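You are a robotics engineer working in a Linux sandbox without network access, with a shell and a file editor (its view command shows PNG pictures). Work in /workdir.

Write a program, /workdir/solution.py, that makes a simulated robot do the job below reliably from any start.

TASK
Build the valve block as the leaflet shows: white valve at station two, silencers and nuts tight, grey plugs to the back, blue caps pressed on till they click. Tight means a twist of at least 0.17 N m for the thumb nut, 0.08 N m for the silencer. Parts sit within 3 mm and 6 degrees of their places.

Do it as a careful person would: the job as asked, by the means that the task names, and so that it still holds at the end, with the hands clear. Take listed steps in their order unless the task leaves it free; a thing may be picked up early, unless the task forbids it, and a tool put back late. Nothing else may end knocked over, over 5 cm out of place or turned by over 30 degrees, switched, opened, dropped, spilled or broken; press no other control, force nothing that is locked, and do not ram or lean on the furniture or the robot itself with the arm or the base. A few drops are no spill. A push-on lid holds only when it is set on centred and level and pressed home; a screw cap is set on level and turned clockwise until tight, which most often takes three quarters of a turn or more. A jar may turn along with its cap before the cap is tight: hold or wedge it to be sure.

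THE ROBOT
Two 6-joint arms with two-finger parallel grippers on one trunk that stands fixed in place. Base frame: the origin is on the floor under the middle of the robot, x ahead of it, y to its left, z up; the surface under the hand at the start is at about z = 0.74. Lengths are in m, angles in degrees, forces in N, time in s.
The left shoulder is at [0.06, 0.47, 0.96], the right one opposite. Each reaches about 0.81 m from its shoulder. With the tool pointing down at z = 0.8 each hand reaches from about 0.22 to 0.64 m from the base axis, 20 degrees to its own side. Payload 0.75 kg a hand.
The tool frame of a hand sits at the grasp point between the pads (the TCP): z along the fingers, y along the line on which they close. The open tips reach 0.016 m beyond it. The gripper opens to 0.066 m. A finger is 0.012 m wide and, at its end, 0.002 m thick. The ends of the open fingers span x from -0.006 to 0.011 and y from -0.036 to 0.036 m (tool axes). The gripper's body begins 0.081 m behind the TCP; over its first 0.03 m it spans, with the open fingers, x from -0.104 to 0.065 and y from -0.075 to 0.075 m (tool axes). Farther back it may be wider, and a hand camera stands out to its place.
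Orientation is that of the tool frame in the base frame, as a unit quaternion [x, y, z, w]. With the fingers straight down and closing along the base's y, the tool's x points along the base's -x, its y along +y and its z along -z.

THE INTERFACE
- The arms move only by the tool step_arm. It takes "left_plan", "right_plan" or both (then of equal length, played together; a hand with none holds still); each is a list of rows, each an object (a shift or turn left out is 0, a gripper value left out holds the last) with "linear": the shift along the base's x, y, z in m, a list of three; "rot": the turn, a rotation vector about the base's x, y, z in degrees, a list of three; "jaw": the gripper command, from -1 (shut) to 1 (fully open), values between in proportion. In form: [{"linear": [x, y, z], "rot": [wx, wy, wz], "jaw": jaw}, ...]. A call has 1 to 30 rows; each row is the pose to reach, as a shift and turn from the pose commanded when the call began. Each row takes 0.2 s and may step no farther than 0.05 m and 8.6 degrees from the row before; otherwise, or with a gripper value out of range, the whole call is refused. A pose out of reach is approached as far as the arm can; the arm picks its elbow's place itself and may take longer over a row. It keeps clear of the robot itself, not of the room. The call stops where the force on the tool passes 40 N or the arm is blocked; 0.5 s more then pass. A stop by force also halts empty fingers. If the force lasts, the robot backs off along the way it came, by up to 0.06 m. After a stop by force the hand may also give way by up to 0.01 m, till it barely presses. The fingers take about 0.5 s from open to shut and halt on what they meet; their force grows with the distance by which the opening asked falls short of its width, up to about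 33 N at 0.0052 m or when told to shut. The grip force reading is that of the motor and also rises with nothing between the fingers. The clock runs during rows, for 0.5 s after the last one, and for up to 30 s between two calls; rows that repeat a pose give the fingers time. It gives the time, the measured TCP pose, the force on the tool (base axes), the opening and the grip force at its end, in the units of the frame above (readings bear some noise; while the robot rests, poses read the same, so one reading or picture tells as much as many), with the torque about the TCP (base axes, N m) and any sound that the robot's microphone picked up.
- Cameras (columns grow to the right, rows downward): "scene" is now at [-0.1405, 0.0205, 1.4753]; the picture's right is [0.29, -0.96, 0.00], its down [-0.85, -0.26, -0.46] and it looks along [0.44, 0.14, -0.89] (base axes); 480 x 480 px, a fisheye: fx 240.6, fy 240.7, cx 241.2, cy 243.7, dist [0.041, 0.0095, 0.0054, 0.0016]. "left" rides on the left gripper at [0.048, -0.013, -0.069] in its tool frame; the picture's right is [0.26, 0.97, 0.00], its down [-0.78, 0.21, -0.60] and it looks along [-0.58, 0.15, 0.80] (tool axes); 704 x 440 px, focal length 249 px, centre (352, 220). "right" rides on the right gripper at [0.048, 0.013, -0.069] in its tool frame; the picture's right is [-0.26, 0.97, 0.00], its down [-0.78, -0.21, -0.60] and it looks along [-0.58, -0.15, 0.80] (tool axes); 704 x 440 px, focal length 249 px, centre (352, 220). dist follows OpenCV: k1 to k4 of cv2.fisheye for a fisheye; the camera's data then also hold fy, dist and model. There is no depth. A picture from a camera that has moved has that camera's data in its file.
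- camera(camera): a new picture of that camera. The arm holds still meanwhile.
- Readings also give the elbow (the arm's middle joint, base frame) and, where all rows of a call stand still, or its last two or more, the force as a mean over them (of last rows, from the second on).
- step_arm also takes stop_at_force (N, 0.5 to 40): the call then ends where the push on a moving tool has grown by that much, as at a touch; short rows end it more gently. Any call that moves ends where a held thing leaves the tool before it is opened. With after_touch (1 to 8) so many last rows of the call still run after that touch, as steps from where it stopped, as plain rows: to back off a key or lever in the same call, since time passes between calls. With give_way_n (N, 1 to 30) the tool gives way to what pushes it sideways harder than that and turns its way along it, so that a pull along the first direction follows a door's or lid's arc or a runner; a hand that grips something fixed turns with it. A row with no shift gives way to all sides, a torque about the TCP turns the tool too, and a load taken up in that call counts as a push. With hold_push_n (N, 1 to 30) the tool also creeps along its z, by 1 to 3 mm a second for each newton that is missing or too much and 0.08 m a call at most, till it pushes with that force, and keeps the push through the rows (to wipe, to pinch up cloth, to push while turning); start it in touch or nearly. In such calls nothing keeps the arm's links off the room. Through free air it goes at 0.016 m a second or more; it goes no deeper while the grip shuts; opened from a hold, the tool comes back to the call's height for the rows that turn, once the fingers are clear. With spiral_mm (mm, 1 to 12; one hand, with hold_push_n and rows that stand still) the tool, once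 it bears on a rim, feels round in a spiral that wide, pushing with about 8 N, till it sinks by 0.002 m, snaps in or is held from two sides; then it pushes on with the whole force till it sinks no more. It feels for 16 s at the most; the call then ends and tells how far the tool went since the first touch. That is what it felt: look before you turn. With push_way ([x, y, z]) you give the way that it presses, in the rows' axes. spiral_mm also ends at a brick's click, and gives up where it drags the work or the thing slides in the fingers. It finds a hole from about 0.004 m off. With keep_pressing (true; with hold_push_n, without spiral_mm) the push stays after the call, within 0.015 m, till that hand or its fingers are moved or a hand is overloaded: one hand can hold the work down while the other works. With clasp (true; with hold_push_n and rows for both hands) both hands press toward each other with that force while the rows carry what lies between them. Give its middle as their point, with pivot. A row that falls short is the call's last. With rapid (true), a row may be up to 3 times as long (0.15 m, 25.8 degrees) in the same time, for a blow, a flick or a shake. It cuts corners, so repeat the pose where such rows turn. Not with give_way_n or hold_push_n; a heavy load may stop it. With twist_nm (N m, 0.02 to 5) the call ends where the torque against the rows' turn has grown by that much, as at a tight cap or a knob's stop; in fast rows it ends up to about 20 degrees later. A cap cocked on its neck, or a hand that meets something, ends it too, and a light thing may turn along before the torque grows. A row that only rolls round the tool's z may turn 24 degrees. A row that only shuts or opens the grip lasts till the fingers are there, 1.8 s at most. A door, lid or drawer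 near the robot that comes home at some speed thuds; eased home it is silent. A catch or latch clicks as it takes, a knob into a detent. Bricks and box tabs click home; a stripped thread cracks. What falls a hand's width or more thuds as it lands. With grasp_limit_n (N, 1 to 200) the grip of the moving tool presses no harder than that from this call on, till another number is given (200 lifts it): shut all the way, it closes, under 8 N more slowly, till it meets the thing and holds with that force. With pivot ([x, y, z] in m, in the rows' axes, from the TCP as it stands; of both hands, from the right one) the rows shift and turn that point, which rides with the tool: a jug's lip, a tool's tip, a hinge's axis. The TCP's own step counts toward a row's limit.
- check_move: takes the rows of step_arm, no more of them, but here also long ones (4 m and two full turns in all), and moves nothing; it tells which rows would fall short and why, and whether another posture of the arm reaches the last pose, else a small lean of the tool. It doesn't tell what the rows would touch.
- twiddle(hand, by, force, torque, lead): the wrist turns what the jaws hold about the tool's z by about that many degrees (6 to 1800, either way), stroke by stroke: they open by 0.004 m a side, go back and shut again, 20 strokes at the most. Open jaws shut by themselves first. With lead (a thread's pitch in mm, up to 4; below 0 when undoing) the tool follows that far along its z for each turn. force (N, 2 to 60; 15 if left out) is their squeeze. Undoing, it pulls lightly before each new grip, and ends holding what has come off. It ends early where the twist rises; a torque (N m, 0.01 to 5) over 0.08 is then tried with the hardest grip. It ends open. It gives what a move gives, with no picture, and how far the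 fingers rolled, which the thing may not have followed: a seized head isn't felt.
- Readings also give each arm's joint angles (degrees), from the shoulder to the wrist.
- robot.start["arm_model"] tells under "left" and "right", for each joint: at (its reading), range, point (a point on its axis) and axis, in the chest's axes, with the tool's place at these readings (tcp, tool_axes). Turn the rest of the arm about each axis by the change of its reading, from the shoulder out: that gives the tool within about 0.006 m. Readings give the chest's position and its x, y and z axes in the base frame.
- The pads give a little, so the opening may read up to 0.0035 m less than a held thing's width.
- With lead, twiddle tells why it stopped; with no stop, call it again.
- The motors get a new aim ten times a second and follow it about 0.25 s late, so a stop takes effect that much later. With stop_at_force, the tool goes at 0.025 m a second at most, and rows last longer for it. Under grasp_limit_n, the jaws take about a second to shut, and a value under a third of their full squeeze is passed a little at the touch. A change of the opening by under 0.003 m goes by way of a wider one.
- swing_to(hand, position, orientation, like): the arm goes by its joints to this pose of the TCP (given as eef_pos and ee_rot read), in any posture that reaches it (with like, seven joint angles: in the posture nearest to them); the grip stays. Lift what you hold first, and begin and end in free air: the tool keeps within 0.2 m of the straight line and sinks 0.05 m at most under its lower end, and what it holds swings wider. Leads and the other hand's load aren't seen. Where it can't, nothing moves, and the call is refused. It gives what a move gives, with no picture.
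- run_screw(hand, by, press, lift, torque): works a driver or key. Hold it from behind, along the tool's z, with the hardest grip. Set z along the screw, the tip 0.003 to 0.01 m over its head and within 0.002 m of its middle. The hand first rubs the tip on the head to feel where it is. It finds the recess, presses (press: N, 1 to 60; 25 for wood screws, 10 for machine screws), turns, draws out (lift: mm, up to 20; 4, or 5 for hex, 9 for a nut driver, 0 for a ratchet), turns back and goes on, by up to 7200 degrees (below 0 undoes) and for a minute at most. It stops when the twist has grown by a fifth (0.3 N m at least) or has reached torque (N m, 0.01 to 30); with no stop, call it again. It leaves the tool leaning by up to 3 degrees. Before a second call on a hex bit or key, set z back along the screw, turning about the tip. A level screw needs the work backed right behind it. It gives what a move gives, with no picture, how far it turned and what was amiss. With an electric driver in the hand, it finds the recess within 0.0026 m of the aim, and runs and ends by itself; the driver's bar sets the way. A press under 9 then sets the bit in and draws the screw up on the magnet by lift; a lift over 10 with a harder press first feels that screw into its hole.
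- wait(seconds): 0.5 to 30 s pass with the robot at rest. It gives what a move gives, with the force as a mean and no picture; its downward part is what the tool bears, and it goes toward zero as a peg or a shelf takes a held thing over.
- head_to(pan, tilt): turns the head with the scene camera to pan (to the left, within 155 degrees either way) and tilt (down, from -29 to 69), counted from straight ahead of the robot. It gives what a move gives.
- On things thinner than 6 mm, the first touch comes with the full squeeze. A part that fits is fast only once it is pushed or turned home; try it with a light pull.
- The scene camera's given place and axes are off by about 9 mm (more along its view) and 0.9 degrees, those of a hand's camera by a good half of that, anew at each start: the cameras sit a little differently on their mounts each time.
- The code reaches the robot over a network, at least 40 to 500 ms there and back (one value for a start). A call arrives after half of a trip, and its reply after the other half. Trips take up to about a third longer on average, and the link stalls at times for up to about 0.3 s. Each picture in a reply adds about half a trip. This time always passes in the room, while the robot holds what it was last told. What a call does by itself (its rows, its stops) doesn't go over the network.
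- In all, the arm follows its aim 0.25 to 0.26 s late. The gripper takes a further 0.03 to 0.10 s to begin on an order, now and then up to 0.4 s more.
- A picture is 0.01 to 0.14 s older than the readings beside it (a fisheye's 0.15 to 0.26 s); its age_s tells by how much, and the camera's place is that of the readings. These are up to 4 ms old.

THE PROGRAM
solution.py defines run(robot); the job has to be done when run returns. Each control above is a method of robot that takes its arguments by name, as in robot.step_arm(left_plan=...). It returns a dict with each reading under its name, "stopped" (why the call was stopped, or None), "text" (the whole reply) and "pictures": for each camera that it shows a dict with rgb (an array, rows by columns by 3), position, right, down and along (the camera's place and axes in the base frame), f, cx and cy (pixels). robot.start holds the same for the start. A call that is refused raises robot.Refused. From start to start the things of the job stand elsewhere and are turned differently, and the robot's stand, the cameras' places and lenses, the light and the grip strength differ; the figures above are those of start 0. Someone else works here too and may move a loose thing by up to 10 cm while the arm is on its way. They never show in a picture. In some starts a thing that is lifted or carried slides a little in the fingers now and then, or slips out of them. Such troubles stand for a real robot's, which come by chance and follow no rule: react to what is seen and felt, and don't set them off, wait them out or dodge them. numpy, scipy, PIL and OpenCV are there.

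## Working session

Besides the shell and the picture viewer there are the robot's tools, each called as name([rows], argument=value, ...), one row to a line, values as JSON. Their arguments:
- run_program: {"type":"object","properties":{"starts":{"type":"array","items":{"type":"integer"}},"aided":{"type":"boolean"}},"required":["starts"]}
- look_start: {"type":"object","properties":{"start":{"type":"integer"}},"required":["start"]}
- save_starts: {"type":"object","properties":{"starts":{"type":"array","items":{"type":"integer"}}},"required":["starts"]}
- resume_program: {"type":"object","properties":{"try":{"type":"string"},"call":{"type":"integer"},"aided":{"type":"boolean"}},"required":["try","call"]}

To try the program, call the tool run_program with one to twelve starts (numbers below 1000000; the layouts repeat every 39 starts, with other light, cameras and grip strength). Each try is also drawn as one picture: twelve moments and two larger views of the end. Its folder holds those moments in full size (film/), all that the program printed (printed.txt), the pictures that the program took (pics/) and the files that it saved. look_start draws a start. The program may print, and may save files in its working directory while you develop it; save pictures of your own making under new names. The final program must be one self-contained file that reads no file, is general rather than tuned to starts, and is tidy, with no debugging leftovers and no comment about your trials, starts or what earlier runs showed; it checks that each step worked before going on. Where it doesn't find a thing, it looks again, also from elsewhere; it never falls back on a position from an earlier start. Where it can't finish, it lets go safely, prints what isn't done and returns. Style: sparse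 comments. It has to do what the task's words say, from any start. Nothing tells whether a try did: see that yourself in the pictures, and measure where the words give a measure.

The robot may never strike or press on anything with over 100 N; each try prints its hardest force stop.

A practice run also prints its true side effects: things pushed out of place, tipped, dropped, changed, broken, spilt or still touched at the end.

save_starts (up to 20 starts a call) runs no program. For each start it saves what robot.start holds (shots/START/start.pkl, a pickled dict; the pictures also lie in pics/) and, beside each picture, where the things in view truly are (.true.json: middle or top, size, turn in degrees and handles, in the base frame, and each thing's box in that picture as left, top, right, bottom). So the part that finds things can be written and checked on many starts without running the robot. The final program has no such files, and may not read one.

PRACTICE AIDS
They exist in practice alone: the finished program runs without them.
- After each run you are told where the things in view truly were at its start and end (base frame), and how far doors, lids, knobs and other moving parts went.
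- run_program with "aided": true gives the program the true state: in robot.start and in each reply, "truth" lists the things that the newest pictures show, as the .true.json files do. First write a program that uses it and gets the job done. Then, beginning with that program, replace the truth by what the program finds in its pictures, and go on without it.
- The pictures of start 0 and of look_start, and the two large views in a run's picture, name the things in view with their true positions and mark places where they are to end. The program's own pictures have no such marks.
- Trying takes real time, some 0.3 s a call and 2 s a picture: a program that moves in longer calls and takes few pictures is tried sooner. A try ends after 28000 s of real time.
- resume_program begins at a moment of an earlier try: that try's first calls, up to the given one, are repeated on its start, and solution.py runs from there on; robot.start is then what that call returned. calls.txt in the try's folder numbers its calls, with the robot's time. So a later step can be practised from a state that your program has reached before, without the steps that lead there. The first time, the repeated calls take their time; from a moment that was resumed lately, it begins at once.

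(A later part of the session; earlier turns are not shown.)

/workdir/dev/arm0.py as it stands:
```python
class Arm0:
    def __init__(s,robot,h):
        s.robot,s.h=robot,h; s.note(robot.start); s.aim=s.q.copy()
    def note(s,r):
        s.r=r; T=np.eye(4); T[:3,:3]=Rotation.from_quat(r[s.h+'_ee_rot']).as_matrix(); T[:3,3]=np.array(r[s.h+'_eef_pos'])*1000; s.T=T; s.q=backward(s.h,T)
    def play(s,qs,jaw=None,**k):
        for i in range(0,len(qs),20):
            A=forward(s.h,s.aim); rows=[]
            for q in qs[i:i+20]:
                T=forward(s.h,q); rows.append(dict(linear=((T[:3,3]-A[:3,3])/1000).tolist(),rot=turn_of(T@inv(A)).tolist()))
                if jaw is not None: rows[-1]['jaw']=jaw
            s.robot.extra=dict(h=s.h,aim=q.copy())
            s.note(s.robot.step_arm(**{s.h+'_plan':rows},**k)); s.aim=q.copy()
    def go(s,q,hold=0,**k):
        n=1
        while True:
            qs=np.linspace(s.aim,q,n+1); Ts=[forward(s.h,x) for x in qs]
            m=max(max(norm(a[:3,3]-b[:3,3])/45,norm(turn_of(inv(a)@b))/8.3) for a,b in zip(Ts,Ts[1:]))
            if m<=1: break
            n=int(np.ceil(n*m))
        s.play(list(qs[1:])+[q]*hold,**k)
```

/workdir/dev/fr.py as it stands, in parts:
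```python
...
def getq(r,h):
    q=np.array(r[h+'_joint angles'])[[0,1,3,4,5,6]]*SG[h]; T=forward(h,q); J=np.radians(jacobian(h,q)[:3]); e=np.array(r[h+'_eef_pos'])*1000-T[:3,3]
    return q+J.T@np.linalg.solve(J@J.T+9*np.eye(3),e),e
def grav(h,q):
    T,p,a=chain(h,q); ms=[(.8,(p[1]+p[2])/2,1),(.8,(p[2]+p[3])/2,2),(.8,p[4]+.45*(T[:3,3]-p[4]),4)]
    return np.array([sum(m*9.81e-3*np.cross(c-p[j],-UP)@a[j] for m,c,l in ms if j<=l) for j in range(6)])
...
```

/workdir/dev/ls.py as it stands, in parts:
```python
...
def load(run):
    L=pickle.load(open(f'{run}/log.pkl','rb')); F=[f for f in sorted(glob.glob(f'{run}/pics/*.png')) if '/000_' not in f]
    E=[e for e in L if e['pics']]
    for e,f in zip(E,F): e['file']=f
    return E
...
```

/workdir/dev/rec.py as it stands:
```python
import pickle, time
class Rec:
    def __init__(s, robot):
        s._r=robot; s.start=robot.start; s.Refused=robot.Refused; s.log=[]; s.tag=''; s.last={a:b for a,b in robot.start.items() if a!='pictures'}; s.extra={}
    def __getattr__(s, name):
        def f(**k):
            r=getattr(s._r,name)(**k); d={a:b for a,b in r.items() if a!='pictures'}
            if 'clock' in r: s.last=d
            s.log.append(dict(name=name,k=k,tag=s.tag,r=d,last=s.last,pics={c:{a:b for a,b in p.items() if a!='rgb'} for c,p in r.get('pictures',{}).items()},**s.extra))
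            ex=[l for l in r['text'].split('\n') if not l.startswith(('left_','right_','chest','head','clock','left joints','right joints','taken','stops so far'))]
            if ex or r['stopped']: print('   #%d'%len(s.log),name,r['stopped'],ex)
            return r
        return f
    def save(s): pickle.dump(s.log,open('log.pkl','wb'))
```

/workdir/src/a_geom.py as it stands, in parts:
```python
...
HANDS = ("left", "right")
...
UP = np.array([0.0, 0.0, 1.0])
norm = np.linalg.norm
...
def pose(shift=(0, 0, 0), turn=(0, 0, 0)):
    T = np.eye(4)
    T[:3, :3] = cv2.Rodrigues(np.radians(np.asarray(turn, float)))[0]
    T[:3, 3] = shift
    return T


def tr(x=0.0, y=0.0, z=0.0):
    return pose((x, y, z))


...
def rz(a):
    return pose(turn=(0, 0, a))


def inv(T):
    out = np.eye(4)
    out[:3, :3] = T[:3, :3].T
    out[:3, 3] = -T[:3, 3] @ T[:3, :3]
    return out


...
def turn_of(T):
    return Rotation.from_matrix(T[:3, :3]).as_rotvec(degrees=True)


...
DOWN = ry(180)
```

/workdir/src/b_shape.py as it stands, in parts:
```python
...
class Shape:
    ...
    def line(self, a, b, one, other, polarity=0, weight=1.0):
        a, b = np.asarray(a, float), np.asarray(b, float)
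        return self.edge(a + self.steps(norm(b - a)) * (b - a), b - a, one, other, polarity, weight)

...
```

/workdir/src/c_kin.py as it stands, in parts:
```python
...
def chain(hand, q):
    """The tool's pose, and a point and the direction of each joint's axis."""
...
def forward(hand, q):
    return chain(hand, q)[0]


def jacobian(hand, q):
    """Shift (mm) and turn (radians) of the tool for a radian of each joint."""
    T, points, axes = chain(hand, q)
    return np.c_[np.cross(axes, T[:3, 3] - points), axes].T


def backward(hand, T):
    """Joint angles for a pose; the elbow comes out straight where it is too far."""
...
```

View /tmp/a.png

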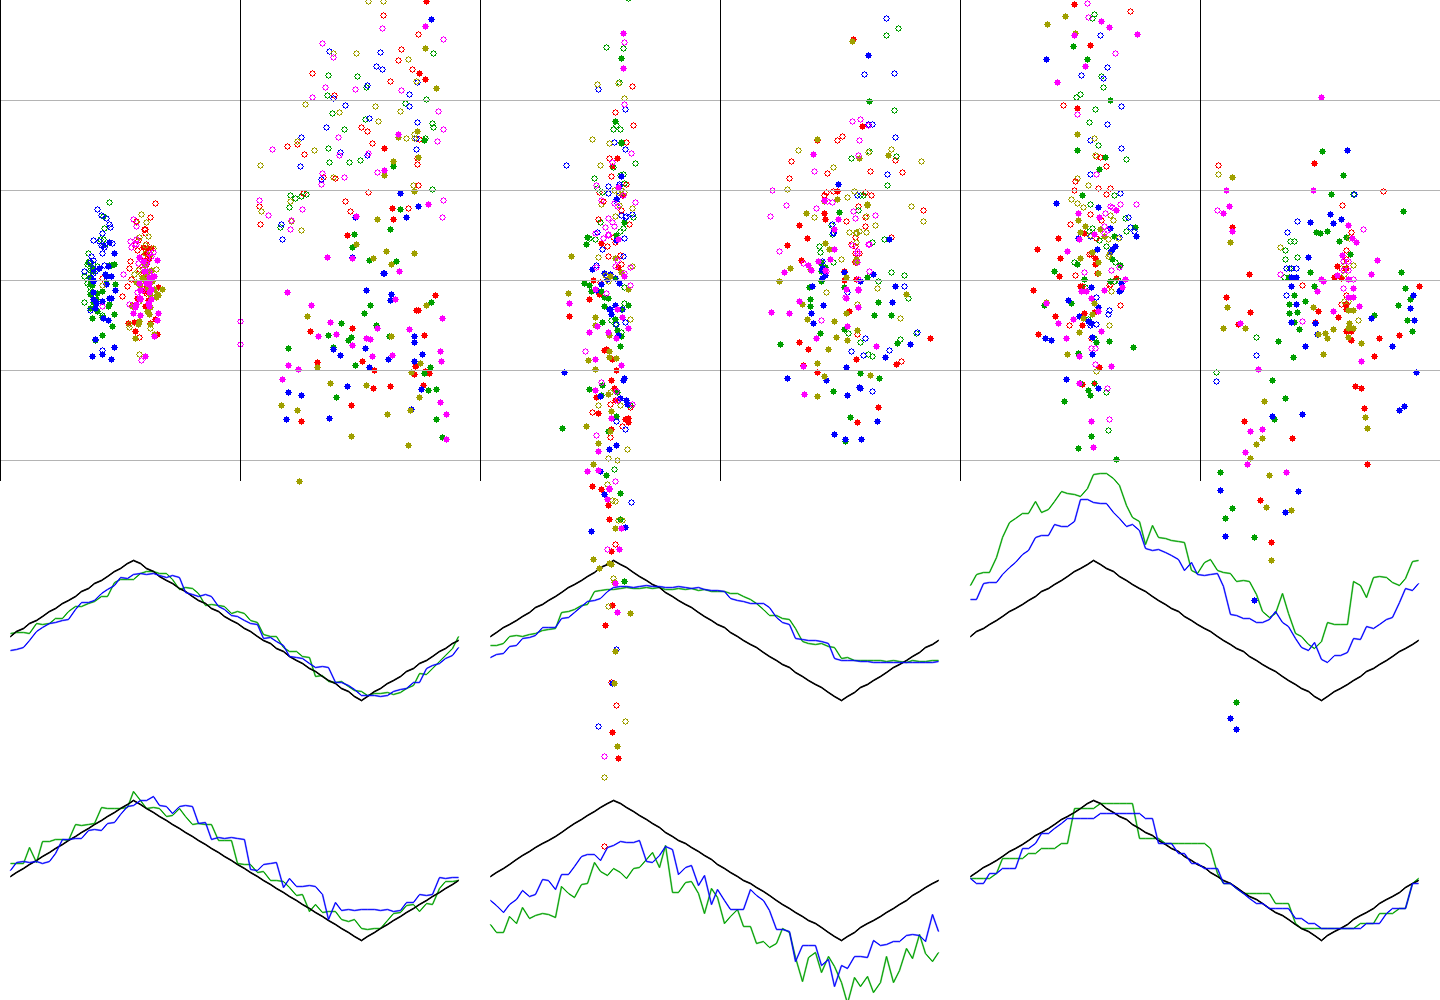

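```bash
cd /workdir; cat src/a_geom.py src/c_kin.py dev/rec.py dev/arm0.py - > solution.py <<'E'
def run(robot):
    robot=Rec(robot)
    try: main(robot)
    finally: robot.save()
def main(robot):
    A={h:Arm0(robot,h) for h in HANDS}
    A['right'].go(backward('right',tr(300,-600,1000)@DOWN)); h='left'; a=A[h]
    for x,y,yaw in((450,100,0),(450,100,-120),(350,250,-120),(350,250,20),(480,60,20)):
        q=backward(h,tr(x,y,880)@rz(yaw)@DOWN); robot.tag='long'; a.go(q,hold=3)
        robot.tag='wait'; robot.wait(seconds=1)
        robot.tag='zero'
        for k in range(4): a.go(q)
        robot.tag='tiny'
        for k in range(4): a.go(q+[0,0,0,0,0,.01*(k+1)])
        robot.tag='small'
        for k in range(6): a.go(q+[.1*(k+1),0,0,0,0,0])
        robot.tag='wait'; robot.wait(seconds=5)
E
cat > dev/t1.py <<'E'
from fr import *
import sys
for e in pickle.load(open(sorted(glob.glob('../runs/*/log.pkl'))[-1],'rb')):
    if e['tag']:
        h=e['h']; q,_=getq(e['r'],h); print(e['tag'][:4],q-e['aim'],(np.array(e['r'][h+'_eef_pos'])*1000-forward(h,e['aim'])[:3,3]).round(1),e['r'][h+'_contact_force'])
E
```

```text
(no output)
```

run_program(starts=[10])

```text
start 10: the program ran to its end; ended at 120 s after 86 calls; force stops 0; side effects: none; picture: runs/007_start10/film.png
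truly, at the start (base frame, m): valve manifold middle [0.464, -0.023, 0.785], turned -90.0 degrees; seal plate middle [0.581, -0.356, 0.757], turned -93.0 degrees; clamp bar middle [0.511, -0.352, 0.76], turned -93.0 degrees; solenoid valve middle [0.59, 0.183, 0.772], turned 21.0 degrees; valve coil middle [0.335, 0.077, 0.754], turned 43.0 degrees; solenoid valve middle [0.301, 0.228, 0.772], turned 82.0 degrees; valve coil middle [0.473, 0.328, 0.754], turned -148.0 degrees; solenoid valve middle [0.574, 0.32, 0.772], turned 14.0 degrees; valve coil middle [0.411, 0.315, 0.754], turned 11.0 degrees; solenoid valve middle [0.505, 0.229, 0.772], turned 138.0 degrees; valve coil middle [0.347, 0.287, 0.754], turned -48.0 degrees; coil cap middle [0.366, 0.174, 0.746], turned -90.0 degrees; coil cap middle [0.31, 0.159, 0.746], turned 147.0 degrees; coil cap middle [0.304, -0.018, 0.746], turned -88.0 degrees; thumb nut middle [0.317, -0.07, 0.747], turned 12.0 degrees; silencer middle [0.289, -0.24, 0.759], turned 173.0 degrees
truly, at the end (base frame, m): valve manifold middle [0.464, -0.023, 0.785], turned -90.0 degrees; seal plate middle [0.581, -0.356, 0.757], turned -93.0 degrees; clamp bar middle [0.511, -0.352, 0.76], turned -93.0 degrees; solenoid valve middle [0.59, 0.183, 0.772], turned 21.0 degrees; valve coil middle [0.335, 0.077, 0.754], turned 43.0 degrees; solenoid valve middle [0.301, 0.228, 0.772], turned 82.0 degrees; valve coil middle [0.473, 0.328, 0.754], turned -148.0 degrees; solenoid valve middle [0.574, 0.32, 0.772], turned 14.0 degrees; valve coil middle [0.411, 0.315, 0.754], turned 11.0 degrees; solenoid valve middle [0.505, 0.229, 0.772], turned 138.0 degrees; valve coil middle [0.347, 0.287, 0.754], turned -48.0 degrees; coil cap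 middle [0.366, 0.174, 0.746], turned -90.0 degrees; coil cap middle [0.31, 0.159, 0.746], turned 147.0 degrees; thumb nut middle [0.317, -0.07, 0.747], turned 12.0 degrees; silencer middle [0.289, -0.24, 0.759], turned 173.0 degrees; thumb nut middle [0.253, -0.166, 0.747], turned 92.0 degrees
```

```bash
cd /workdir/dev; python3 t1.py | sed 's/  */ /g' | head -68
```

```text
long [ 0.01 -0.79 1.61 0.21 -0.24 0.19] [-3.5 4.5 -0.8] [-8.8, 9.9, -0.3]
wait [ 0. -0.74 1.49 0.2 -0.23 0.19] [-3.3 4.1 -0.6] [-8.3, 8.4, -0.7]
zero [-0. -0.74 1.45 0.2 -0.26 0.19] [-3. 3.8 -0.4] [-7.3, 7.7, -0.4]
zero [-0. -0.71 1.39 0.2 -0.25 0.19] [-2.9 3.7 -0.4] [-6.6, 6.5, 0.6]
zero [-0.01 -0.71 1.37 0.2 -0.27 0.19] [-2.8 3.5 -0.3] [-6.5, 6.4, 0.3]
zero [-0.01 -0.71 1.36 0.2 -0.27 0.19] [-2.8 3.4 -0.3] [-6.5, 6.7, 0.4]
tiny [-0.01 -0.68 1.3 0.2 -0.26 0.18] [-2.7 3.3 -0.3] [-6.0, 5.7, 1.3]
tiny [-0. -0.64 1.29 0.2 -0.23 0.17] [-2.7 3.5 -0.5] [-5.6, 5.6, 1.5]
tiny [-0.01 -0.62 1.27 0.2 -0.26 0.06] [-2.6 3.3 -0.7] [-9.0, 9.6, 0.7]
tiny [-0.01 -0.61 1.26 0.2 -0.28 0.05] [-2.5 3.2 -0.7] [-9.1, 9.5, 0.0]
smal [-0.11 -0.57 1.2 0.2 -0.26 0.09] [-3. 2.4 -0.8] [-8.4, 7.2, -1.4]
smal [-0.21 -0.53 1.16 0.2 -0.26 0.09] [-3.6 1.6 -0.9] [-4.6, 3.1, 1.2]
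smal [-0.23 -0.52 1.17 0.19 -0.86 -0.01] [-2.3 0.1 -1.1] [4.5, -4.2, 4.2]
smal [-0.29 -0.49 1.18 0.21 -0.86 -0.01] [-2.7 -0.2 -1.4] [0.0, -1.8, 1.6]
smal [-0.23 -0.49 1.29 0.19 -0.85 -0.01] [-2.8 0.5 -2. ] [3.7, -4.5, 3.0]
smal [-0.3 -0.5 1.36 0.2 -0.88 -0.01] [-3.3 0.2 -2.2] [1.4, -1.9, 1.3]
wait [-0.24 -0.49 1.44 0.19 -0.9 -0.01] [-3.2 0.7 -2.8] [0.1, -1.8, 1.3]
long [ 0.38 0.58 -0.8 -1. 1.57 0.39] [-1.9 2. -1.2] [4.0, -4.2, 3.4]
wait [ 0.38 0.57 -0.68 -1. 1.49 0.39] [-2.1 2.2 -1.7] [3.6, -4.1, 3.7]
zero [ 0.37 0.6 -0.69 -1.01 1.47 0.39] [-2.1 2. -2. ] [2.5, -2.5, 2.8]
zero [ 0.37 0.59 -0.62 -1.01 1.45 0.39] [-2.2 2.1 -2.2] [2.0, -2.3, 2.5]
zero [ 0.37 0.6 -0.61 -1.01 1.45 0.39] [-2.3 2.1 -2.4] [1.5, -0.7, 2.5]
zero [ 0.36 0.61 -0.6 -1.01 1.45 0.39] [-2.4 2.1 -2.5] [2.1, -1.6, 1.5]
tiny [ 0.38 0.61 -0.6 -1. 1.45 0.48] [-2.3 2.3 -2.6] [-9.0, 7.9, -0.1]
tiny [ 0.38 0.63 -0.64 -1.01 1.46 0.47] [-2.2 2.2 -2.5] [-7.8, 8.6, -0.6]
tiny [ 0.38 0.64 -0.65 -1.01 1.44 0.46] [-2.1 2.1 -2.5] [-3.5, 3.3, -0.2]
tiny [ 0.38 0.65 -0.65 -1.01 1.44 0.45] [-2.1 2.1 -2.6] [-4.3, 2.5, 0.7]
smal [ 0.28 0.67 -0.7 -1. 1.47 0.49] [-2.7 1.4 -2.6] [0.1, -1.3, 1.2]
smal [ 0.28 0.66 -0.64 -1.01 1.44 0.69] [-2.8 1.4 -2.8] [-2.8, 1.5, 0.7]
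smal [ 0.21 0.67 -0.64 -0.99 1.44 0.69] [-3.2 1.1 -2.9] [-2.2, 1.9, 1.1]
smal [ 0.25 0.68 -0.81 -0.92 1.95 0.69] [-3.6 2.2 -2.1] [-11.2, 10.2, -1.3]
smal [ 0.24 0.68 -0.82 -0.92 1.95 0.69] [-3.6 2. -2. ] [-8.1, 7.1, 0.2]
smal [ 0.15 0.74 -1.13 -0.91 2.21 0.69] [-3.8 1.1 -1.1] [-11.4, 9.1, -1.1]
wait [ 0.19 0.84 -1.29 -0.9 2.24 0.69] [-3.2 1.2 -1.2] [-2.9, 2.5, 0.9]
long [ 0.22 0.88 -0.74 -0.98 2.52 0.78] [-5.1 2. -2.2] [7.4, -5.4, -1.4]
wait [ 0.24 0.85 -0.67 -0.98 2.47 0.78] [-5.3 2.3 -2.2] [6.2, -5.0, -1.4]
zero [ 0.24 0.79 -0.6 -0.97 2.44 0.78] [-5.4 2.4 -2.2] [5.8, -5.5, -1.6]
zero [ 0.28 0.79 -0.6 -1. 2.44 0.78] [-5.4 2.5 -2.2] [7.3, -4.2, -0.7]
zero [ 0.27 0.73 -0.56 -1.01 2.49 0.78] [-5.8 2.7 -1.9] [5.8, -4.1, -2.1]
zero [ 0.27 0.73 -0.56 -1.01 2.49 0.78] [-5.8 2.7 -1.9] [5.5, -4.3, -2.8]
tiny [ 0.34 0.67 -0.47 -0.97 2.26 0.87] [-5.1 3. -2. ] [4.8, -3.8, -0.9]
tiny [ 0.38 0.68 -0.49 -1. 2.25 0.86] [-4.9 2.9 -2. ] [1.7, -1.3, -0.5]
tiny [ 0.37 0.66 -0.48 -1. 2.17 0.85] [-4.8 2.8 -1.9] [0.7, -2.3, -1.4]
tiny [ 0.38 0.66 -0.48 -1. 2.16 0.84] [-4.7 2.8 -1.9] [0.8, -1.7, -0.9]
smal [ 0.31 0.67 -0.51 -0.99 2.14 0.98] [-4.7 2.3 -1.8] [1.7, -2.5, -0.8]
smal [ 0.41 0.65 -0.53 -0.99 2.14 1.18] [-4.2 2.7 -1.6] [-0.5, -0.2, -0.8]
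smal [ 0.3 0.67 -0.59 -0.99 2.15 1.18] [-4.3 2. -1.5] [0.0, -0.5, -0.1]
smal [ 0.32 0.66 -0.55 -0.98 2.08 1.18] [-4.3 2.2 -1.6] [-0.5, -0.7, -0.1]
smal [ 0.36 0.64 -0.56 -1.01 2.08 1.18] [-4.2 2.2 -1.4] [-0.5, 0.0, -0.1]
smal [ 0.37 0.64 -0.58 -1.01 2.08 1.18] [-4.1 2.2 -1.3] [-1.7, -0.4, -2.5]
wait [ 0.41 0.63 -0.66 -0.99 2.09 1.18] [-3.5 2.2 -0.9] [0.2, -0.5, -0.2]
long [ 0.03 0.54 0.51 0.22 -0.24 0.08] [-2.1 2.7 -5.6] [5.8, -4.3, -3.1]
wait [ 0.02 0.5 0.52 0.22 -0.15 0.08] [-2.3 2.8 -5.4] [4.6, -4.2, -3.1]
zero [ 0.03 0.49 0.53 0.22 -0.14 0.08] [-2.4 2.9 -5.4] [4.1, -3.5, -2.8]
zero [ 0.03 0.48 0.53 0.22 -0.14 -0.02] [-2.4 2.9 -5.3] [2.3, -2.3, -2.7]
zero [ 0.02 0.47 0.52 0.21 -0.14 -0.02] [-2.4 2.8 -5.2] [1.8, -1.0, -2.5]
zero [ 0.02 0.46 0.52 0.21 -0.13 -0.02] [-2.4 2.8 -5.1] [1.7, -1.9, -2.2]
tiny [-0.01 0.43 0.5 0.2 -0.13 -0.03] [-2.4 2.5 -4.8] [2.4, -1.0, -3.3]
tiny [-0.01 0.38 0.52 0.2 -0.15 -0.04] [-2.4 2.5 -4.7] [1.7, -2.0, -4.4]
tiny [-0.03 0.38 0.51 0.19 -0.15 -0.15] [-2.4 2.3 -4.6] [3.7, -1.8, -2.0]
tiny [-0.09 0.37 0.52 0.21 -0.14 -0.16] [-2.7 2.1 -4.6] [4.1, -3.5, -1.2]
smal [-0.19 0.36 0.52 0.21 -0.14 -0.12] [-3.1 1.6 -4.5] [4.2, -3.8, -2.6]
smal [-0.2 0.35 0.52 0.21 -0.13 -0.12] [-3.2 1.6 -4.4] [3.5, -1.6, -2.9]
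smal [-0.29 0.33 0.53 0.21 -0.12 -0.12] [-3.5 1.2 -4.3] [1.4, -2.4, -2.5]
smal [-0.31 0.27 0.55 0.3 -0.12 -0.42] [-3.5 1.3 -4.1] [4.1, -2.4, -1.9]
smal [-0.32 0.25 0.59 0.3 -0.15 -0.42] [-3.6 1.3 -4.1] [3.4, -4.5, -1.7]
smal [-0.42 0.25 0.59 0.3 -0.15 -0.42] [-4. 0.8 -4.1] [4.3, -3.0, -0.8]
wait [-0.39 0.19 0.59 0.41 -0.17 -0.42] [-3.5 1.1 -3.8] [2.1, -1.8, -1.4]
```

```bash
cd /workdir/dev; cat > fr2.py <<'E'
from fr import *
im=np.full((520,1440,3),255,np.uint8); X=[];Y=[]
for st,h,col in((5,'right',(0,0,255)),(10,'left',(0,160,0)),(28,'left',(255,0,0)),(10,'right',(0,160,160)),(28,'right',(255,0,255))):
    s0=pickle.load(open(f'../shots/{st}/start.pkl','rb')); R0=np.eye(4); R0[:3,:3]=Rotation.from_quat(s0[h+'_ee_rot']).as_matrix()
    L=[e for e in pickle.load(open(f'../runs/006_start{st}/log.pkl','rb')) if e['name']=='step_arm' and e['h']==h]
    Z=[(getq(e['r'],h)[0],forward(h,e['aim']),e['aim']-a['aim'],e) for a,e in zip(L,L[1:]) if e['tag'] in('cal','lash','mv') and e['aim'][2]>35]
    def err(x): return np.array([q-backward(h,pose(x[:3])@T@pose(turn=x[3:6])) for q,T,d,e in Z])
    G=np.array([grav(h,q) for q,*_ in Z]); Sg=np.array([np.clip(d/2,-1,1) for q,T,d,e in Z])
    r=least_squares(lambda x:np.r_[(err(x)+Sg*x[6:12]*np.where(np.arange(6)==1,G/7,1)-G*np.r_[0,x[12:16],0]).ravel(),x[:3]*.01],np.zeros(16),loss='soft_l1',f_scale=.3)
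    print(st,h,'start->down',turn_of(inv(R0)@DOWN),'fit',r.x,'res',r.fun[:-3].reshape(-1,6).std(0), s0[h+'_contact_force'])
    for (q,T,d,e),er,g in zip(Z,err(r.x),G):
        T,p,ax=chain(h,q); Fv=np.array(e['r'][h+'_contact_force']); Tq=np.array(e['r'][h+'_ft_torque'])
        X.append(np.c_[np.cross(ax,p[4]-p)@Fv/1000,ax@np.cross(T[:3,3]-p[4],Fv)/1000,ax@Tq,g,np.ones(6)]);Y.append(er)
        for j in range(6):
            if abs(d[j])>3: cv2.circle(im,(int(240*j+120+(g[j]-[0,6.5,3.3,0,0,0][j])*[0,30,80,200,200,0][j]+(j in(0,5))*q[j]*.6),int(280-er[j]*90)),3,col,-1 if d[j]>0 else 1)
for v in(-2,-1,0,1,2): cv2.line(im,(0,280-v*90),(1440,280-v*90),(180,180,180))
for j in range(6): cv2.line(im,(240*j,0),(240*j,480),(0,0,0))
cv2.imwrite('/tmp/a.png',im); X=np.array(X);Y=np.array(Y)
for j in range(6):
    c=np.linalg.lstsq(X[:,j],Y[:,j],rcond=1e-6)[0]; print(j,c,(X[:,j]@c-Y[:,j]).std(),Y[:,j].std())
for h in HANDS:
    A=[]
    for st in range(39):
        s0=pickle.load(open(f'../shots/{st}/start.pkl','rb')); q=getq(s0,h)[0]; A.append(np.r_[q[1]+q[2]+q[4]-180,q[3],q[5]-q[0],s0[h+'_eef_pos']])
    A=np.array(A);print(A.mean(0),A.std(0),A.min(0),A.max(0))
E
python3 fr2.py
```

```text
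5 right start->down [-0.57 -0.46  0.11] fit [ 0.41  1.92 10.64 -1.11 -0.74  0.13  0.14  1.18  0.58  0.2   0.34  0.33  0.2   0.13  0.76 -0.2 ] res [0.18 0.44 0.61 0.17 0.36 0.27] [0.9, -0.5, -1.0]
10 left start->down [ 0.46 -0.46 -0.11] fit [ 0.52  0.19  5.92  0.68 -0.77  0.05  0.14  1.12  0.6   0.2   0.34  0.24  0.19  0.13  0.86  0.78] res [0.16 0.33 0.49 0.2  0.34 0.24] [0.6, -0.5, -0.1]
28 left start->down [ 0.57 -0.46 -0.11] fit [ 0.67 -0.53  8.1   0.75 -0.92  0.06  0.2   1.24  0.46  0.22  0.25  0.17  0.2   0.12  0.71  0.67] res [0.11 0.42 0.38 0.22 0.24 0.25] [-0.2, -0.3, -0.5]
10 right start->down [-0.57 -0.34  0.11] fit [ 1.27  0.9   9.8  -1.   -0.7   0.1   0.17  1.36  0.69  0.25  0.26  0.28  0.18  0.15  0.52  1.31] res [0.19 0.39 0.61 0.21 0.39 0.26] [0.7, -1.0, -0.3]
28 right start->down [-0.57 -0.46  0.  ] fit [ 0.81  1.26  9.02 -0.81 -0.83 -0.06  0.18  1.16  0.51  0.24  0.29  0.18  0.19  0.12  0.53  0.29] res [0.2  0.3  0.4  0.2  0.31 0.31] [-0.3, -1.3, 0.0]
0 [ 0.33 -0.02  0.25  0.    0.03] 0.21944547773006864 0.23826450641523764
1 [ 0.55 -0.09  0.51  0.15 -0.06] 0.34454904689914956 1.1481454783228653
2 [ 0.34  0.1   0.34 -0.03  0.52] 0.5201939959707733 0.7640693631705985
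3 [ 0.   -0.16  2.45  0.72  0.  ] 0.22522930545488004 0.3288541363403865
4 [ 0.   -0.02  1.1   0.41  0.02] 0.36194175751142227 0.44819069651677024
5 [ 0.   -0.    1.79  0.   -0.12] 0.31453206463118866 0.32237287677720106
[ 0.71 -0.01  0.11  0.34  0.18  1.04] [0.11 0.06 0.06 0.04 0.09 0.03] [ 0.41 -0.12 -0.01  0.26  0.03  0.96] [0.92 0.11 0.22 0.41 0.39 1.09]
[ 0.73  0.01 -0.11  0.34 -0.12  1.02] [0.09 0.07 0.06 0.03 0.07 0.03] [ 0.55 -0.2  -0.24  0.27 -0.27  0.96] [ 0.91  0.2  -0.    0.43  0.02  1.08]
```

View /tmp/a.png

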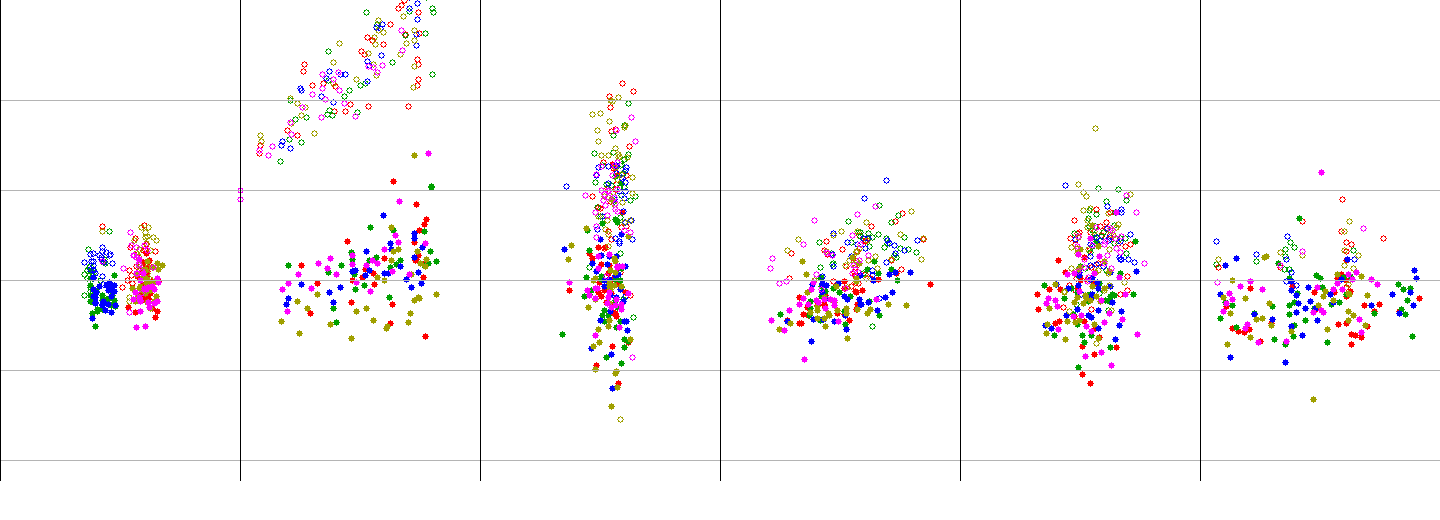

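```bash
cd /workdir; cat src/a_geom.py src/c_kin.py dev/rec.py dev/arm0.py - > solution.py <<'E'
SG={'left':np.array([-1,1,1,-1,1,-1]),'right':np.ones(6)}
def getq(r,h):
    q=np.array(r[h+'_joint angles'])[[0,1,3,4,5,6]]*SG[h]; T=forward(h,q); J=np.radians(jacobian(h,q)[:3]); e=np.array(r[h+'_eef_pos'])*1000-T[:3,3]
    return q+J.T@np.linalg.solve(J@J.T+4*np.eye(3),e)
def grav(h,q):
    T,p,a=chain(h,q); ms=[(.8,(p[1]+p[2])/2,1),(.8,(p[2]+p[3])/2,2),(.8,p[4]+.45*(T[:3,3]-p[4]),4)]
    return np.array([sum(m*9.81e-3*np.cross(c-p[j],-UP)@a[j] for m,c,l in ms if j<=l) for j in range(6)])
def run(robot):
    robot=Rec(robot)
    try: main(robot)
    finally: robot.save()
def main(robot):
    np.set_printoptions(linewidth=200,suppress=True,precision=2); out=open('out.txt','w')
    A={h:Arm0(robot,h) for h in HANDS}
    A['right'].go(backward('right',tr(300,-600,1000)@DOWN)); h='left'; a=A[h]
    r=robot.swing_to(hand=h,position=[.35,.25,1.0],orientation=[0,1,0,0]); a.note(r); a.aim=backward(h,tr(350,250,1000)@DOWN); print(getq(r,h)-a.aim,r['clock'],file=out)
    for mode in('d1','d2','band'):
      rng=np.random.default_rng(0); print(mode,file=out)
      for n in range(6):
        while True:
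            T=tr(rng.uniform(300,560),rng.uniform(0,400),880)@rz(rng.uniform(-60,60))@DOWN; g=backward(h,T)
            if g[2]>30 and (n%2 or g[2]<60): break
        G=grav(h,g); band=np.array([.17,.17*G[1],.55,.22,.3,.25]); sag=G*[0,.19,.13,.6,.5,0]
        robot.tag='mv'; a.go(backward(h,tr(z=30)@T)-sag); a.go(g-sag); q=getq(a.r,h); s=''
        robot.tag=mode
        for k in range(5 if mode!='band' else 8):
            if mode=='band':
                e=g-q; act=np.abs(e)*norm(np.radians(jacobian(h,g)[:3]),axis=0)>.25; act[5]=abs(e[5])>.4
                u=(a.aim+sag-q)*np.sign(e); a.play([a.aim+act*np.sign(e)*(np.maximum(.7*band-u,0)+.8*np.abs(e))])
            else:
                c=a.aim+(g-q if k else 0); amp=np.linspace(1.6,.6,8)*(-1)**np.arange(8)
                a.play([c+x*band for x in (amp*1.5 if mode=='d1' else np.repeat(amp,2))]+[c])
            q=getq(a.r,h); d=rz(-g[0])[:3,:3]@(forward(h,q)-T)[:3,3]; s+='%5.1f%5.1f%5.1f |'%tuple(d)
        print(int(g[2]),s,norm(turn_of(inv(T)@forward(h,q))).round(1),file=out,flush=True)
E
```

```text
(no output)
```

run_program(starts=[10], aided=true)

```text
start 10: the program crashed; ended at 8 s after 5 calls; force stops 0; side effects: none; picture: runs/008_start10/film.png
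truly, at the start (base frame, m): valve manifold middle [0.464, -0.023, 0.785], turned -90.0 degrees; seal plate middle [0.581, -0.356, 0.757], turned -93.0 degrees; clamp bar middle [0.511, -0.352, 0.76], turned -93.0 degrees; solenoid valve middle [0.59, 0.183, 0.772], turned 21.0 degrees; valve coil middle [0.335, 0.077, 0.754], turned 43.0 degrees; solenoid valve middle [0.301, 0.228, 0.772], turned 82.0 degrees; valve coil middle [0.473, 0.328, 0.754], turned -148.0 degrees; solenoid valve middle [0.574, 0.32, 0.772], turned 14.0 degrees; valve coil middle [0.411, 0.315, 0.754], turned 11.0 degrees; solenoid valve middle [0.505, 0.229, 0.772], turned 138.0 degrees; valve coil middle [0.347, 0.287, 0.754], turned -48.0 degrees; coil cap middle [0.366, 0.174, 0.746], turned -90.0 degrees; coil cap middle [0.31, 0.159, 0.746], turned 147.0 degrees; coil cap middle [0.304, -0.018, 0.746], turned -88.0 degrees; thumb nut middle [0.317, -0.07, 0.747], turned 12.0 degrees; silencer middle [0.289, -0.24, 0.759], turned 173.0 degrees
truly, at the end (base frame, m): valve manifold middle [0.464, -0.023, 0.785], turned -90.0 degrees; seal plate middle [0.581, -0.356, 0.757], turned -93.0 degrees; clamp bar middle [0.511, -0.352, 0.76], turned -93.0 degrees; solenoid valve middle [0.59, 0.183, 0.772], turned 21.0 degrees; valve coil middle [0.335, 0.077, 0.754], turned 43.0 degrees; solenoid valve middle [0.301, 0.228, 0.772], turned 82.0 degrees; valve coil middle [0.473, 0.328, 0.754], turned -148.0 degrees; solenoid valve middle [0.574, 0.32, 0.772], turned 14.0 degrees; valve coil middle [0.411, 0.315, 0.754], turned 11.0 degrees; solenoid valve middle [0.505, 0.229, 0.772], turned 138.0 degrees; valve coil middle [0.347, 0.287, 0.754], turned -48.0 degrees; coil cap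 middle [0.366, 0.174, 0.746], turned -90.0 degrees; coil cap middle [0.31, 0.159, 0.746], turned 147.0 degrees; thumb nut middle [0.317, -0.07, 0.747], turned 12.0 degrees; silencer middle [0.289, -0.24, 0.759], turned 173.0 degrees; thumb nut middle [0.253, -0.166, 0.747], turned 92.0 degrees
Traceback (most recent call last):
  File "solution.py", line 172, in run
    try: main(robot)
         ~~~~^^^^^^^
  File "solution.py", line 194, in main
    a.play([c+x*band for x in (amp*1.5 if mode=='d1' else np.repeat(amp,2))]+[c])
    ~~~~~~^^^^^^^^^^^^^^^^^^^^^^^^^^^^^^^^^^^^^^^^^^^^^^^^^^^^^^^^^^^^^^^^^^^^^^^
  File "solution.py", line 154, in play
    s.note(s.robot.step_arm(**{s.h+'_plan':rows},**k)); s.aim=q.copy()
           ~~~~~~~~~~~~~~~~^^^^^^^^^^^^^^^^^^^^^^^^^^
  File "solution.py", line 134, in f
    r=getattr(s._r,name)(**k); d={a:b for a,b in r.items() if a!='pictures'}
Refused: row 2 steps farther than a row can; nothing moved
```

```bash
cd /workdir; cat $(ls -d runs/* | tail -1)/out.txt
```

```text
[-0.33  0.18 -0.26  0.19  0.38 -0.12] 4.9
d1
```

```bash
cd /workdir; sed -i 's/c+x\*band for x in (amp\*1.5/c+x*band*[1,1,-1,1,-1,1] for x in (amp*1.25/' solution.py
```

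```text
(no output)
```

run_program(starts=[10], aided=true)

```text
start 10: the program crashed; ended at 42 s after 19 calls; force stops 0; side effects: none; picture: runs/009_start10/film.png
truly, at the start (base frame, m): valve manifold middle [0.464, -0.023, 0.785], turned -90.0 degrees; seal plate middle [0.581, -0.356, 0.757], turned -93.0 degrees; clamp bar middle [0.511, -0.352, 0.76], turned -93.0 degrees; solenoid valve middle [0.59, 0.183, 0.772], turned 21.0 degrees; valve coil middle [0.335, 0.077, 0.754], turned 43.0 degrees; solenoid valve middle [0.301, 0.228, 0.772], turned 82.0 degrees; valve coil middle [0.473, 0.328, 0.754], turned -148.0 degrees; solenoid valve middle [0.574, 0.32, 0.772], turned 14.0 degrees; valve coil middle [0.411, 0.315, 0.754], turned 11.0 degrees; solenoid valve middle [0.505, 0.229, 0.772], turned 138.0 degrees; valve coil middle [0.347, 0.287, 0.754], turned -48.0 degrees; coil cap middle [0.366, 0.174, 0.746], turned -90.0 degrees; coil cap middle [0.31, 0.159, 0.746], turned 147.0 degrees; coil cap middle [0.304, -0.018, 0.746], turned -88.0 degrees; thumb nut middle [0.317, -0.07, 0.747], turned 12.0 degrees; silencer middle [0.289, -0.24, 0.759], turned 173.0 degrees
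truly, at the end (base frame, m): valve manifold middle [0.464, -0.023, 0.785], turned -90.0 degrees; seal plate middle [0.581, -0.356, 0.757], turned -93.0 degrees; clamp bar middle [0.511, -0.352, 0.76], turned -93.0 degrees; solenoid valve middle [0.59, 0.183, 0.772], turned 21.0 degrees; valve coil middle [0.335, 0.077, 0.754], turned 43.0 degrees; solenoid valve middle [0.301, 0.228, 0.772], turned 82.0 degrees; valve coil middle [0.473, 0.328, 0.754], turned -148.0 degrees; solenoid valve middle [0.574, 0.32, 0.772], turned 14.0 degrees; valve coil middle [0.411, 0.315, 0.754], turned 11.0 degrees; solenoid valve middle [0.505, 0.229, 0.772], turned 138.0 degrees; valve coil middle [0.347, 0.287, 0.754], turned -48.0 degrees; coil cap middle [0.366, 0.174, 0.746], turned -90.0 degrees; coil cap middle [0.31, 0.159, 0.746], turned 147.0 degrees; thumb nut middle [0.317, -0.07, 0.747], turned 12.0 degrees; silencer middle [0.289, -0.24, 0.759], turned 173.0 degrees; thumb nut middle [0.253, -0.166, 0.747], turned 92.0 degrees
Traceback (most recent call last):
  File "solution.py", line 172, in run
    try: main(robot)
         ~~~~^^^^^^^
  File "solution.py", line 194, in main
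    a.play([c+x*band*[1,1,-1,1,-1,1] for x in (amp*1.25 if mode=='d1' else np.repeat(amp,2))]+[c])
    ~~~~~~^^^^^^^^^^^^^^^^^^^^^^^^^^^^^^^^^^^^^^^^^^^^^^^^^^^^^^^^^^^^^^^^^^^^^^^^^^^^^^^^^^^^^^^^
  File "solution.py", line 154, in play
    s.note(s.robot.step_arm(**{s.h+'_plan':rows},**k)); s.aim=q.copy()
           ~~~~~~~~~~~~~~~~^^^^^^^^^^^^^^^^^^^^^^^^^^
  File "solution.py", line 134, in f
    r=getattr(s._r,name)(**k); d={a:b for a,b in r.items() if a!='pictures'}
Refused: row 2 steps farther than a row can; nothing moved
```

```bash
cd /workdir; cat $(ls -d runs/* | tail -1)/out.txt
```

```text
[-0.32  0.17 -0.24  0.19  0.39 -0.12] 4.9
d1
57  -1.0 -0.1 -1.8 |  1.8 -0.3  2.0 |  1.9  0.6  3.4 | -3.0  1.3 -4.3 | -1.1 -1.3 -2.4 | 0.3
130   2.0  0.8  2.2 | -1.4 -0.8 -1.4 |  0.2 -0.1 -0.8 | -0.4  0.7 -1.8 | -0.6  0.8  1.6 | 0.1
```

```bash
cd /workdir; python3 - <<'E'
s=open('solution.py').read()
s=s[:s.index("    for mode in(")]+'''
    q0=backward(h,tr(430,200,900)@DOWN); a.go(q0-[1,1,1,1,1,3]); a.go(q0)
    for j,st in((5,.15),(0,.03),(3,.08),(4,.08),(2,.06)):
        s=[]; b=getq(a.r,h)
        for k in range(14): a.play([a.aim+st*np.eye(6)[j]]); s.append((getq(a.r,h)-b)[j]/st)
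        print(j,np.round(s,1),getq(a.r,h)-b,file=out)
    T0=forward(h,a.aim); b=getq(a.r,h); s=[]
    for k in range(14): a.play([backward(h,T0@pose(turn=np.array([.58,-.81,0])*.15*(k+1)))]); s.append((getq(a.r,h)-b)[4]/.15)
    print('pitch',np.round(s,1),file=out)
    for mode in('band','cart','wrist'):
      rng=np.random.default_rng(0); print(mode,file=out)
      for n in range(6):
        while True:
            T=tr(rng.uniform(300,560),rng.uniform(0,400),880)@rz(rng.uniform(-60,60))@DOWN; g=backward(h,T)
            if g[2]>30 and (n%2 or g[2]<60): break
        G=grav(h,g); band=np.array([.17,.17*G[1],.55,.22,.3,.25]); sag=G*[0,.19,.13,.6,.5,0]
        robot.tag='mv'; a.go(backward(h,tr(z=30)@T)-sag); a.go(g-sag); q=getq(a.r,h); s=''
        robot.tag=mode; J=np.radians(jacobian(h,g)[:3])
        for k in range(8):
            e=g-q
            if mode=='wrist':
                C=np.diag([1,.3,.5,2,2,0])**2; e=np.where(abs(e)>.6,e,0); e=e+C@J.T@np.linalg.solve(J@C@J.T+np.diag([.01,.01,1]),J@(g-q-e))
            if mode=='cart': a.play([a.aim+.8*e])
            else:
                act=np.abs(e)*norm(J,axis=0)>.25; act[5]=abs(e[5])>.4
                u=(a.aim+sag-q)*np.sign(e); a.play([a.aim+act*np.sign(e)*np.maximum(.6*band-u,0)+.8*e])
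            q=getq(a.r,h); d=rz(-g[0])[:3,:3]@(forward(h,q)-T)[:3,3]; s+='%5.1f%5.1f%5.1f|'%tuple(d)
        print(int(g[2]),s,norm(turn_of(inv(T)@forward(h,q))).round(1),file=out,flush=True)
'''
open('solution.py','w').write(s)
E
```

```text
(no output)
```

run_program(starts=[10], aided=true)

```text
start 10: the program ran to its end; ended at 274 s after 268 calls; force stops 0; side effects: none; picture: runs/010_start10/film.png
truly, at the start (base frame, m): valve manifold middle [0.464, -0.023, 0.785], turned -90.0 degrees; seal plate middle [0.581, -0.356, 0.757], turned -93.0 degrees; clamp bar middle [0.511, -0.352, 0.76], turned -93.0 degrees; solenoid valve middle [0.59, 0.183, 0.772], turned 21.0 degrees; valve coil middle [0.335, 0.077, 0.754], turned 43.0 degrees; solenoid valve middle [0.301, 0.228, 0.772], turned 82.0 degrees; valve coil middle [0.473, 0.328, 0.754], turned -148.0 degrees; solenoid valve middle [0.574, 0.32, 0.772], turned 14.0 degrees; valve coil middle [0.411, 0.315, 0.754], turned 11.0 degrees; solenoid valve middle [0.505, 0.229, 0.772], turned 138.0 degrees; valve coil middle [0.347, 0.287, 0.754], turned -48.0 degrees; coil cap middle [0.366, 0.174, 0.746], turned -90.0 degrees; coil cap middle [0.31, 0.159, 0.746], turned 147.0 degrees; coil cap middle [0.304, -0.018, 0.746], turned -88.0 degrees; thumb nut middle [0.317, -0.07, 0.747], turned 12.0 degrees; silencer middle [0.289, -0.24, 0.759], turned 173.0 degrees
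truly, at the end (base frame, m): valve manifold middle [0.464, -0.023, 0.785], turned -90.0 degrees; seal plate middle [0.581, -0.356, 0.757], turned -93.0 degrees; clamp bar middle [0.511, -0.352, 0.76], turned -93.0 degrees; solenoid valve middle [0.59, 0.183, 0.772], turned 21.0 degrees; valve coil middle [0.335, 0.077, 0.754], turned 43.0 degrees; solenoid valve middle [0.301, 0.228, 0.772], turned 82.0 degrees; valve coil middle [0.473, 0.328, 0.754], turned -148.0 degrees; solenoid valve middle [0.574, 0.32, 0.772], turned 14.0 degrees; valve coil middle [0.411, 0.315, 0.754], turned 11.0 degrees; solenoid valve middle [0.505, 0.229, 0.772], turned 138.0 degrees; valve coil middle [0.347, 0.287, 0.754], turned -48.0 degrees; coil cap middle [0.366, 0.174, 0.746], turned -90.0 degrees; coil cap middle [0.31, 0.159, 0.746], turned 147.0 degrees; thumb nut middle [0.317, -0.07, 0.747], turned 12.0 degrees; silencer middle [0.289, -0.24, 0.759], turned 173.0 degrees; thumb nut middle [0.253, -0.166, 0.747], turned 92.0 degrees
```

```bash
cd /workdir; cat $(ls -d runs/* | tail -1)/out.txt | sed 's/  */ /g'
```

```text
[-0.32 0.17 -0.24 0.19 0.39 -0.12] 4.9
5 [ 0. 0. 0.7 0.7 3.3 6. 6. 6. 8.7 8.7 11.3 12. 12. 14. ] [-0. 0.26 0.28 0.2 0.5 2.1 ]
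0 [ 0.1 0.1 -0.1 0.1 1.7 2.2 5. 5.5 8.5 8.8 9.1 9.5 10. 10. ] [ 0.3 0.02 -0.02 0.1 0.28 0. ]
3 [ 0. 0.1 0.1 -0.3 -0.1 1.1 1.1 2.4 3.5 3.5 3.5 3.5 3.6 4.9] [ 0.29 0.09 -0.07 0.39 0.03 0.4 ]
4 [-0.3 -0.3 -0.2 2.3 2.3 2.4 5.8 6.3 6.3 6. 6.1 6.4 12. 11.9] [-0.05 0.06 0.08 0.68 0.96 -0.2 ]
2 [-0.1 -0.2 -0.1 2.7 2.3 2.3 2.3 3.7 3.5 3.7 5.3 6.4 7.2 7.7] [ 0.04 0.02 0.46 0.01 -0.02 0. ]
pitch [ 0.3 0.4 -2.2 -2.7 -2.6 -7.2 -7.3 -7.3 -11.6 -11.5 -11.7 -15.6 -16.2 -16.4]
band
57 0.1 1.4 2.8| -1.3 0.8 -2.8| -1.1 -1.0 -0.7| 2.5 -1.1 5.0| 2.4 0.5 3.5| -0.6 0.5 -1.0| -0.8 0.1 1.1| 0.1 0.8 0.9| 0.3
130 -0.7 1.0 -0.7| -1.3 1.0 -1.1| -0.0 0.9 0.1| 1.0 -0.8 0.1| 0.4 0.0 0.2| 0.2 0.4 0.2| -0.1 0.4 0.1| -0.1 0.4 -0.0| 0.2
30 -0.1 1.3 -4.8| -1.6 -0.8 -0.5| 1.3 -0.1 2.5| 0.9 0.2 -1.7| -1.2 0.1 -1.5| -1.0 0.2 -2.6| 1.3 -0.7 1.9| -1.4 -0.0 -3.0| 0.4
67 -0.2 0.1 -1.2| 1.1 -0.3 2.0| 1.9 -0.3 1.5| -0.6 0.3 -1.6| 0.3 -0.5 0.3| 1.5 0.0 0.6| -1.5 -0.4 -0.0| -0.2 0.2 0.1| 0.1
46 -1.3 0.4 -0.9| 0.5 -0.5 -1.2| -2.7 -0.1 -2.0| -0.3 -0.8 -0.1| 0.0 -0.5 1.4| 1.8 0.7 4.0| 2.1 1.4 1.7| -1.5 0.4 -6.9| 0.6
90 1.3 -0.4 1.2| 0.1 -0.5 0.2| -1.2 -0.3 -0.9| 0.0 -0.0 -0.7| 0.0 -0.2 -0.7| -0.0 -0.3 -0.6| -0.0 0.2 -0.7| -0.5 0.1 -0.7| 0.1
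cart
57 0.9 1.3 3.4| -0.2 0.3 -1.7| -1.0 -0.5 -2.0| -0.8 -1.3 -1.8| -0.1 -1.2 0.1| 0.6 -0.7 -1.4| 0.4 -0.2 -1.4| -0.3 0.4 -1.7| 0.2
130 0.7 -0.5 -1.2| -2.5 -0.3 -2.9| -2.6 0.4 -1.7| -1.1 0.8 -0.6| 0.4 0.8 -0.4| 0.5 0.5 -0.4| 0.7 -0.3 -0.4| 0.7 -0.7 -0.4| 0.3
30 -1.4 0.8 -2.8| 0.3 -0.2 -1.9| -0.4 -0.2 -0.6| -0.4 0.4 1.9| 0.6 0.2 7.0| 1.6 0.2 7.6| 1.9 0.3 9.7| -0.7 -0.2-10.8| 0.7
67 -0.3 -1.3 2.9| -0.7 -0.3 1.6| -1.5 0.1 -0.2| 0.5 0.2 -0.6| 0.9 0.3 -0.1| 1.1 0.1 -0.1| 1.1 0.1 -0.2| -0.4 0.2 -2.2| 0.3
46 -0.4 -1.0 -1.8| 0.1 -0.8 -1.3| 0.2 -0.7 -1.3| 0.2 0.2 -3.0| -0.1 0.8 -3.2| -0.8 0.8 -3.9| -1.8 0.9 -2.9| -1.4 -0.5 -4.3| 0.5
90 1.1 -1.9 1.0| 0.4 1.0 -0.0| -0.3 1.2 -0.1| -0.7 1.2 -0.4| -1.8 1.2 -0.6| -1.8 1.4 -0.6| -0.5 0.1 -0.6| -0.5 -0.0 -0.7| 0.2
wrist
57 0.1 0.2 2.2| -0.7 0.4 -1.2| -0.5 0.2 -0.3| 2.2 0.4 0.6| -0.5 0.1 -2.7| -1.9 -0.6 -0.5| -0.8 -0.5 0.8| -0.1 -0.7 -1.2| 0.1
130 1.2 0.8 0.9| -1.4 -0.5 -0.7| -1.0 -0.4 -0.5| -0.1 0.0 0.2| 0.5 -0.2 -0.2| -0.1 0.0 0.0| 0.4 -0.0 0.5| 0.5 0.0 0.6| 0.4
30 -0.9 0.3 -0.9| 0.2 0.5 5.9| 0.5 -0.0 6.1| 1.3 -0.7 2.4| 0.8 -0.6 -3.0| -0.2 -0.4 0.8| -0.6 0.0 -1.4| 4.0 0.3 9.5| 1.3
67 -1.6 -0.9 -6.3| -1.9 0.7 -3.3| -0.6 1.0 -1.2| 1.0 0.6 1.8| -0.4 -2.2 -0.3| -1.1 -1.4 -1.0| 0.5 -0.0 -0.7| 0.9 -0.2 -0.3| 0.5
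46 -0.7 -0.7 0.2| -1.2 0.2 -2.0| 0.1 0.4 -0.3| 0.0 -0.0 -0.3| -1.0 0.0 -0.2| -0.3 -0.7 1.1| 0.1 -0.5 -2.1| -1.1 -0.4 -0.5| 0.6
90 -0.6 -0.2 1.3| -1.3 -0.7 -1.9| -1.6 0.0 -1.4| -1.2 0.1 -0.4| -0.6 -0.0 0.5| -0.9 -0.5 -2.0| -2.7 -0.0 -1.6| -0.3 -0.1 2.3| 0.3
```

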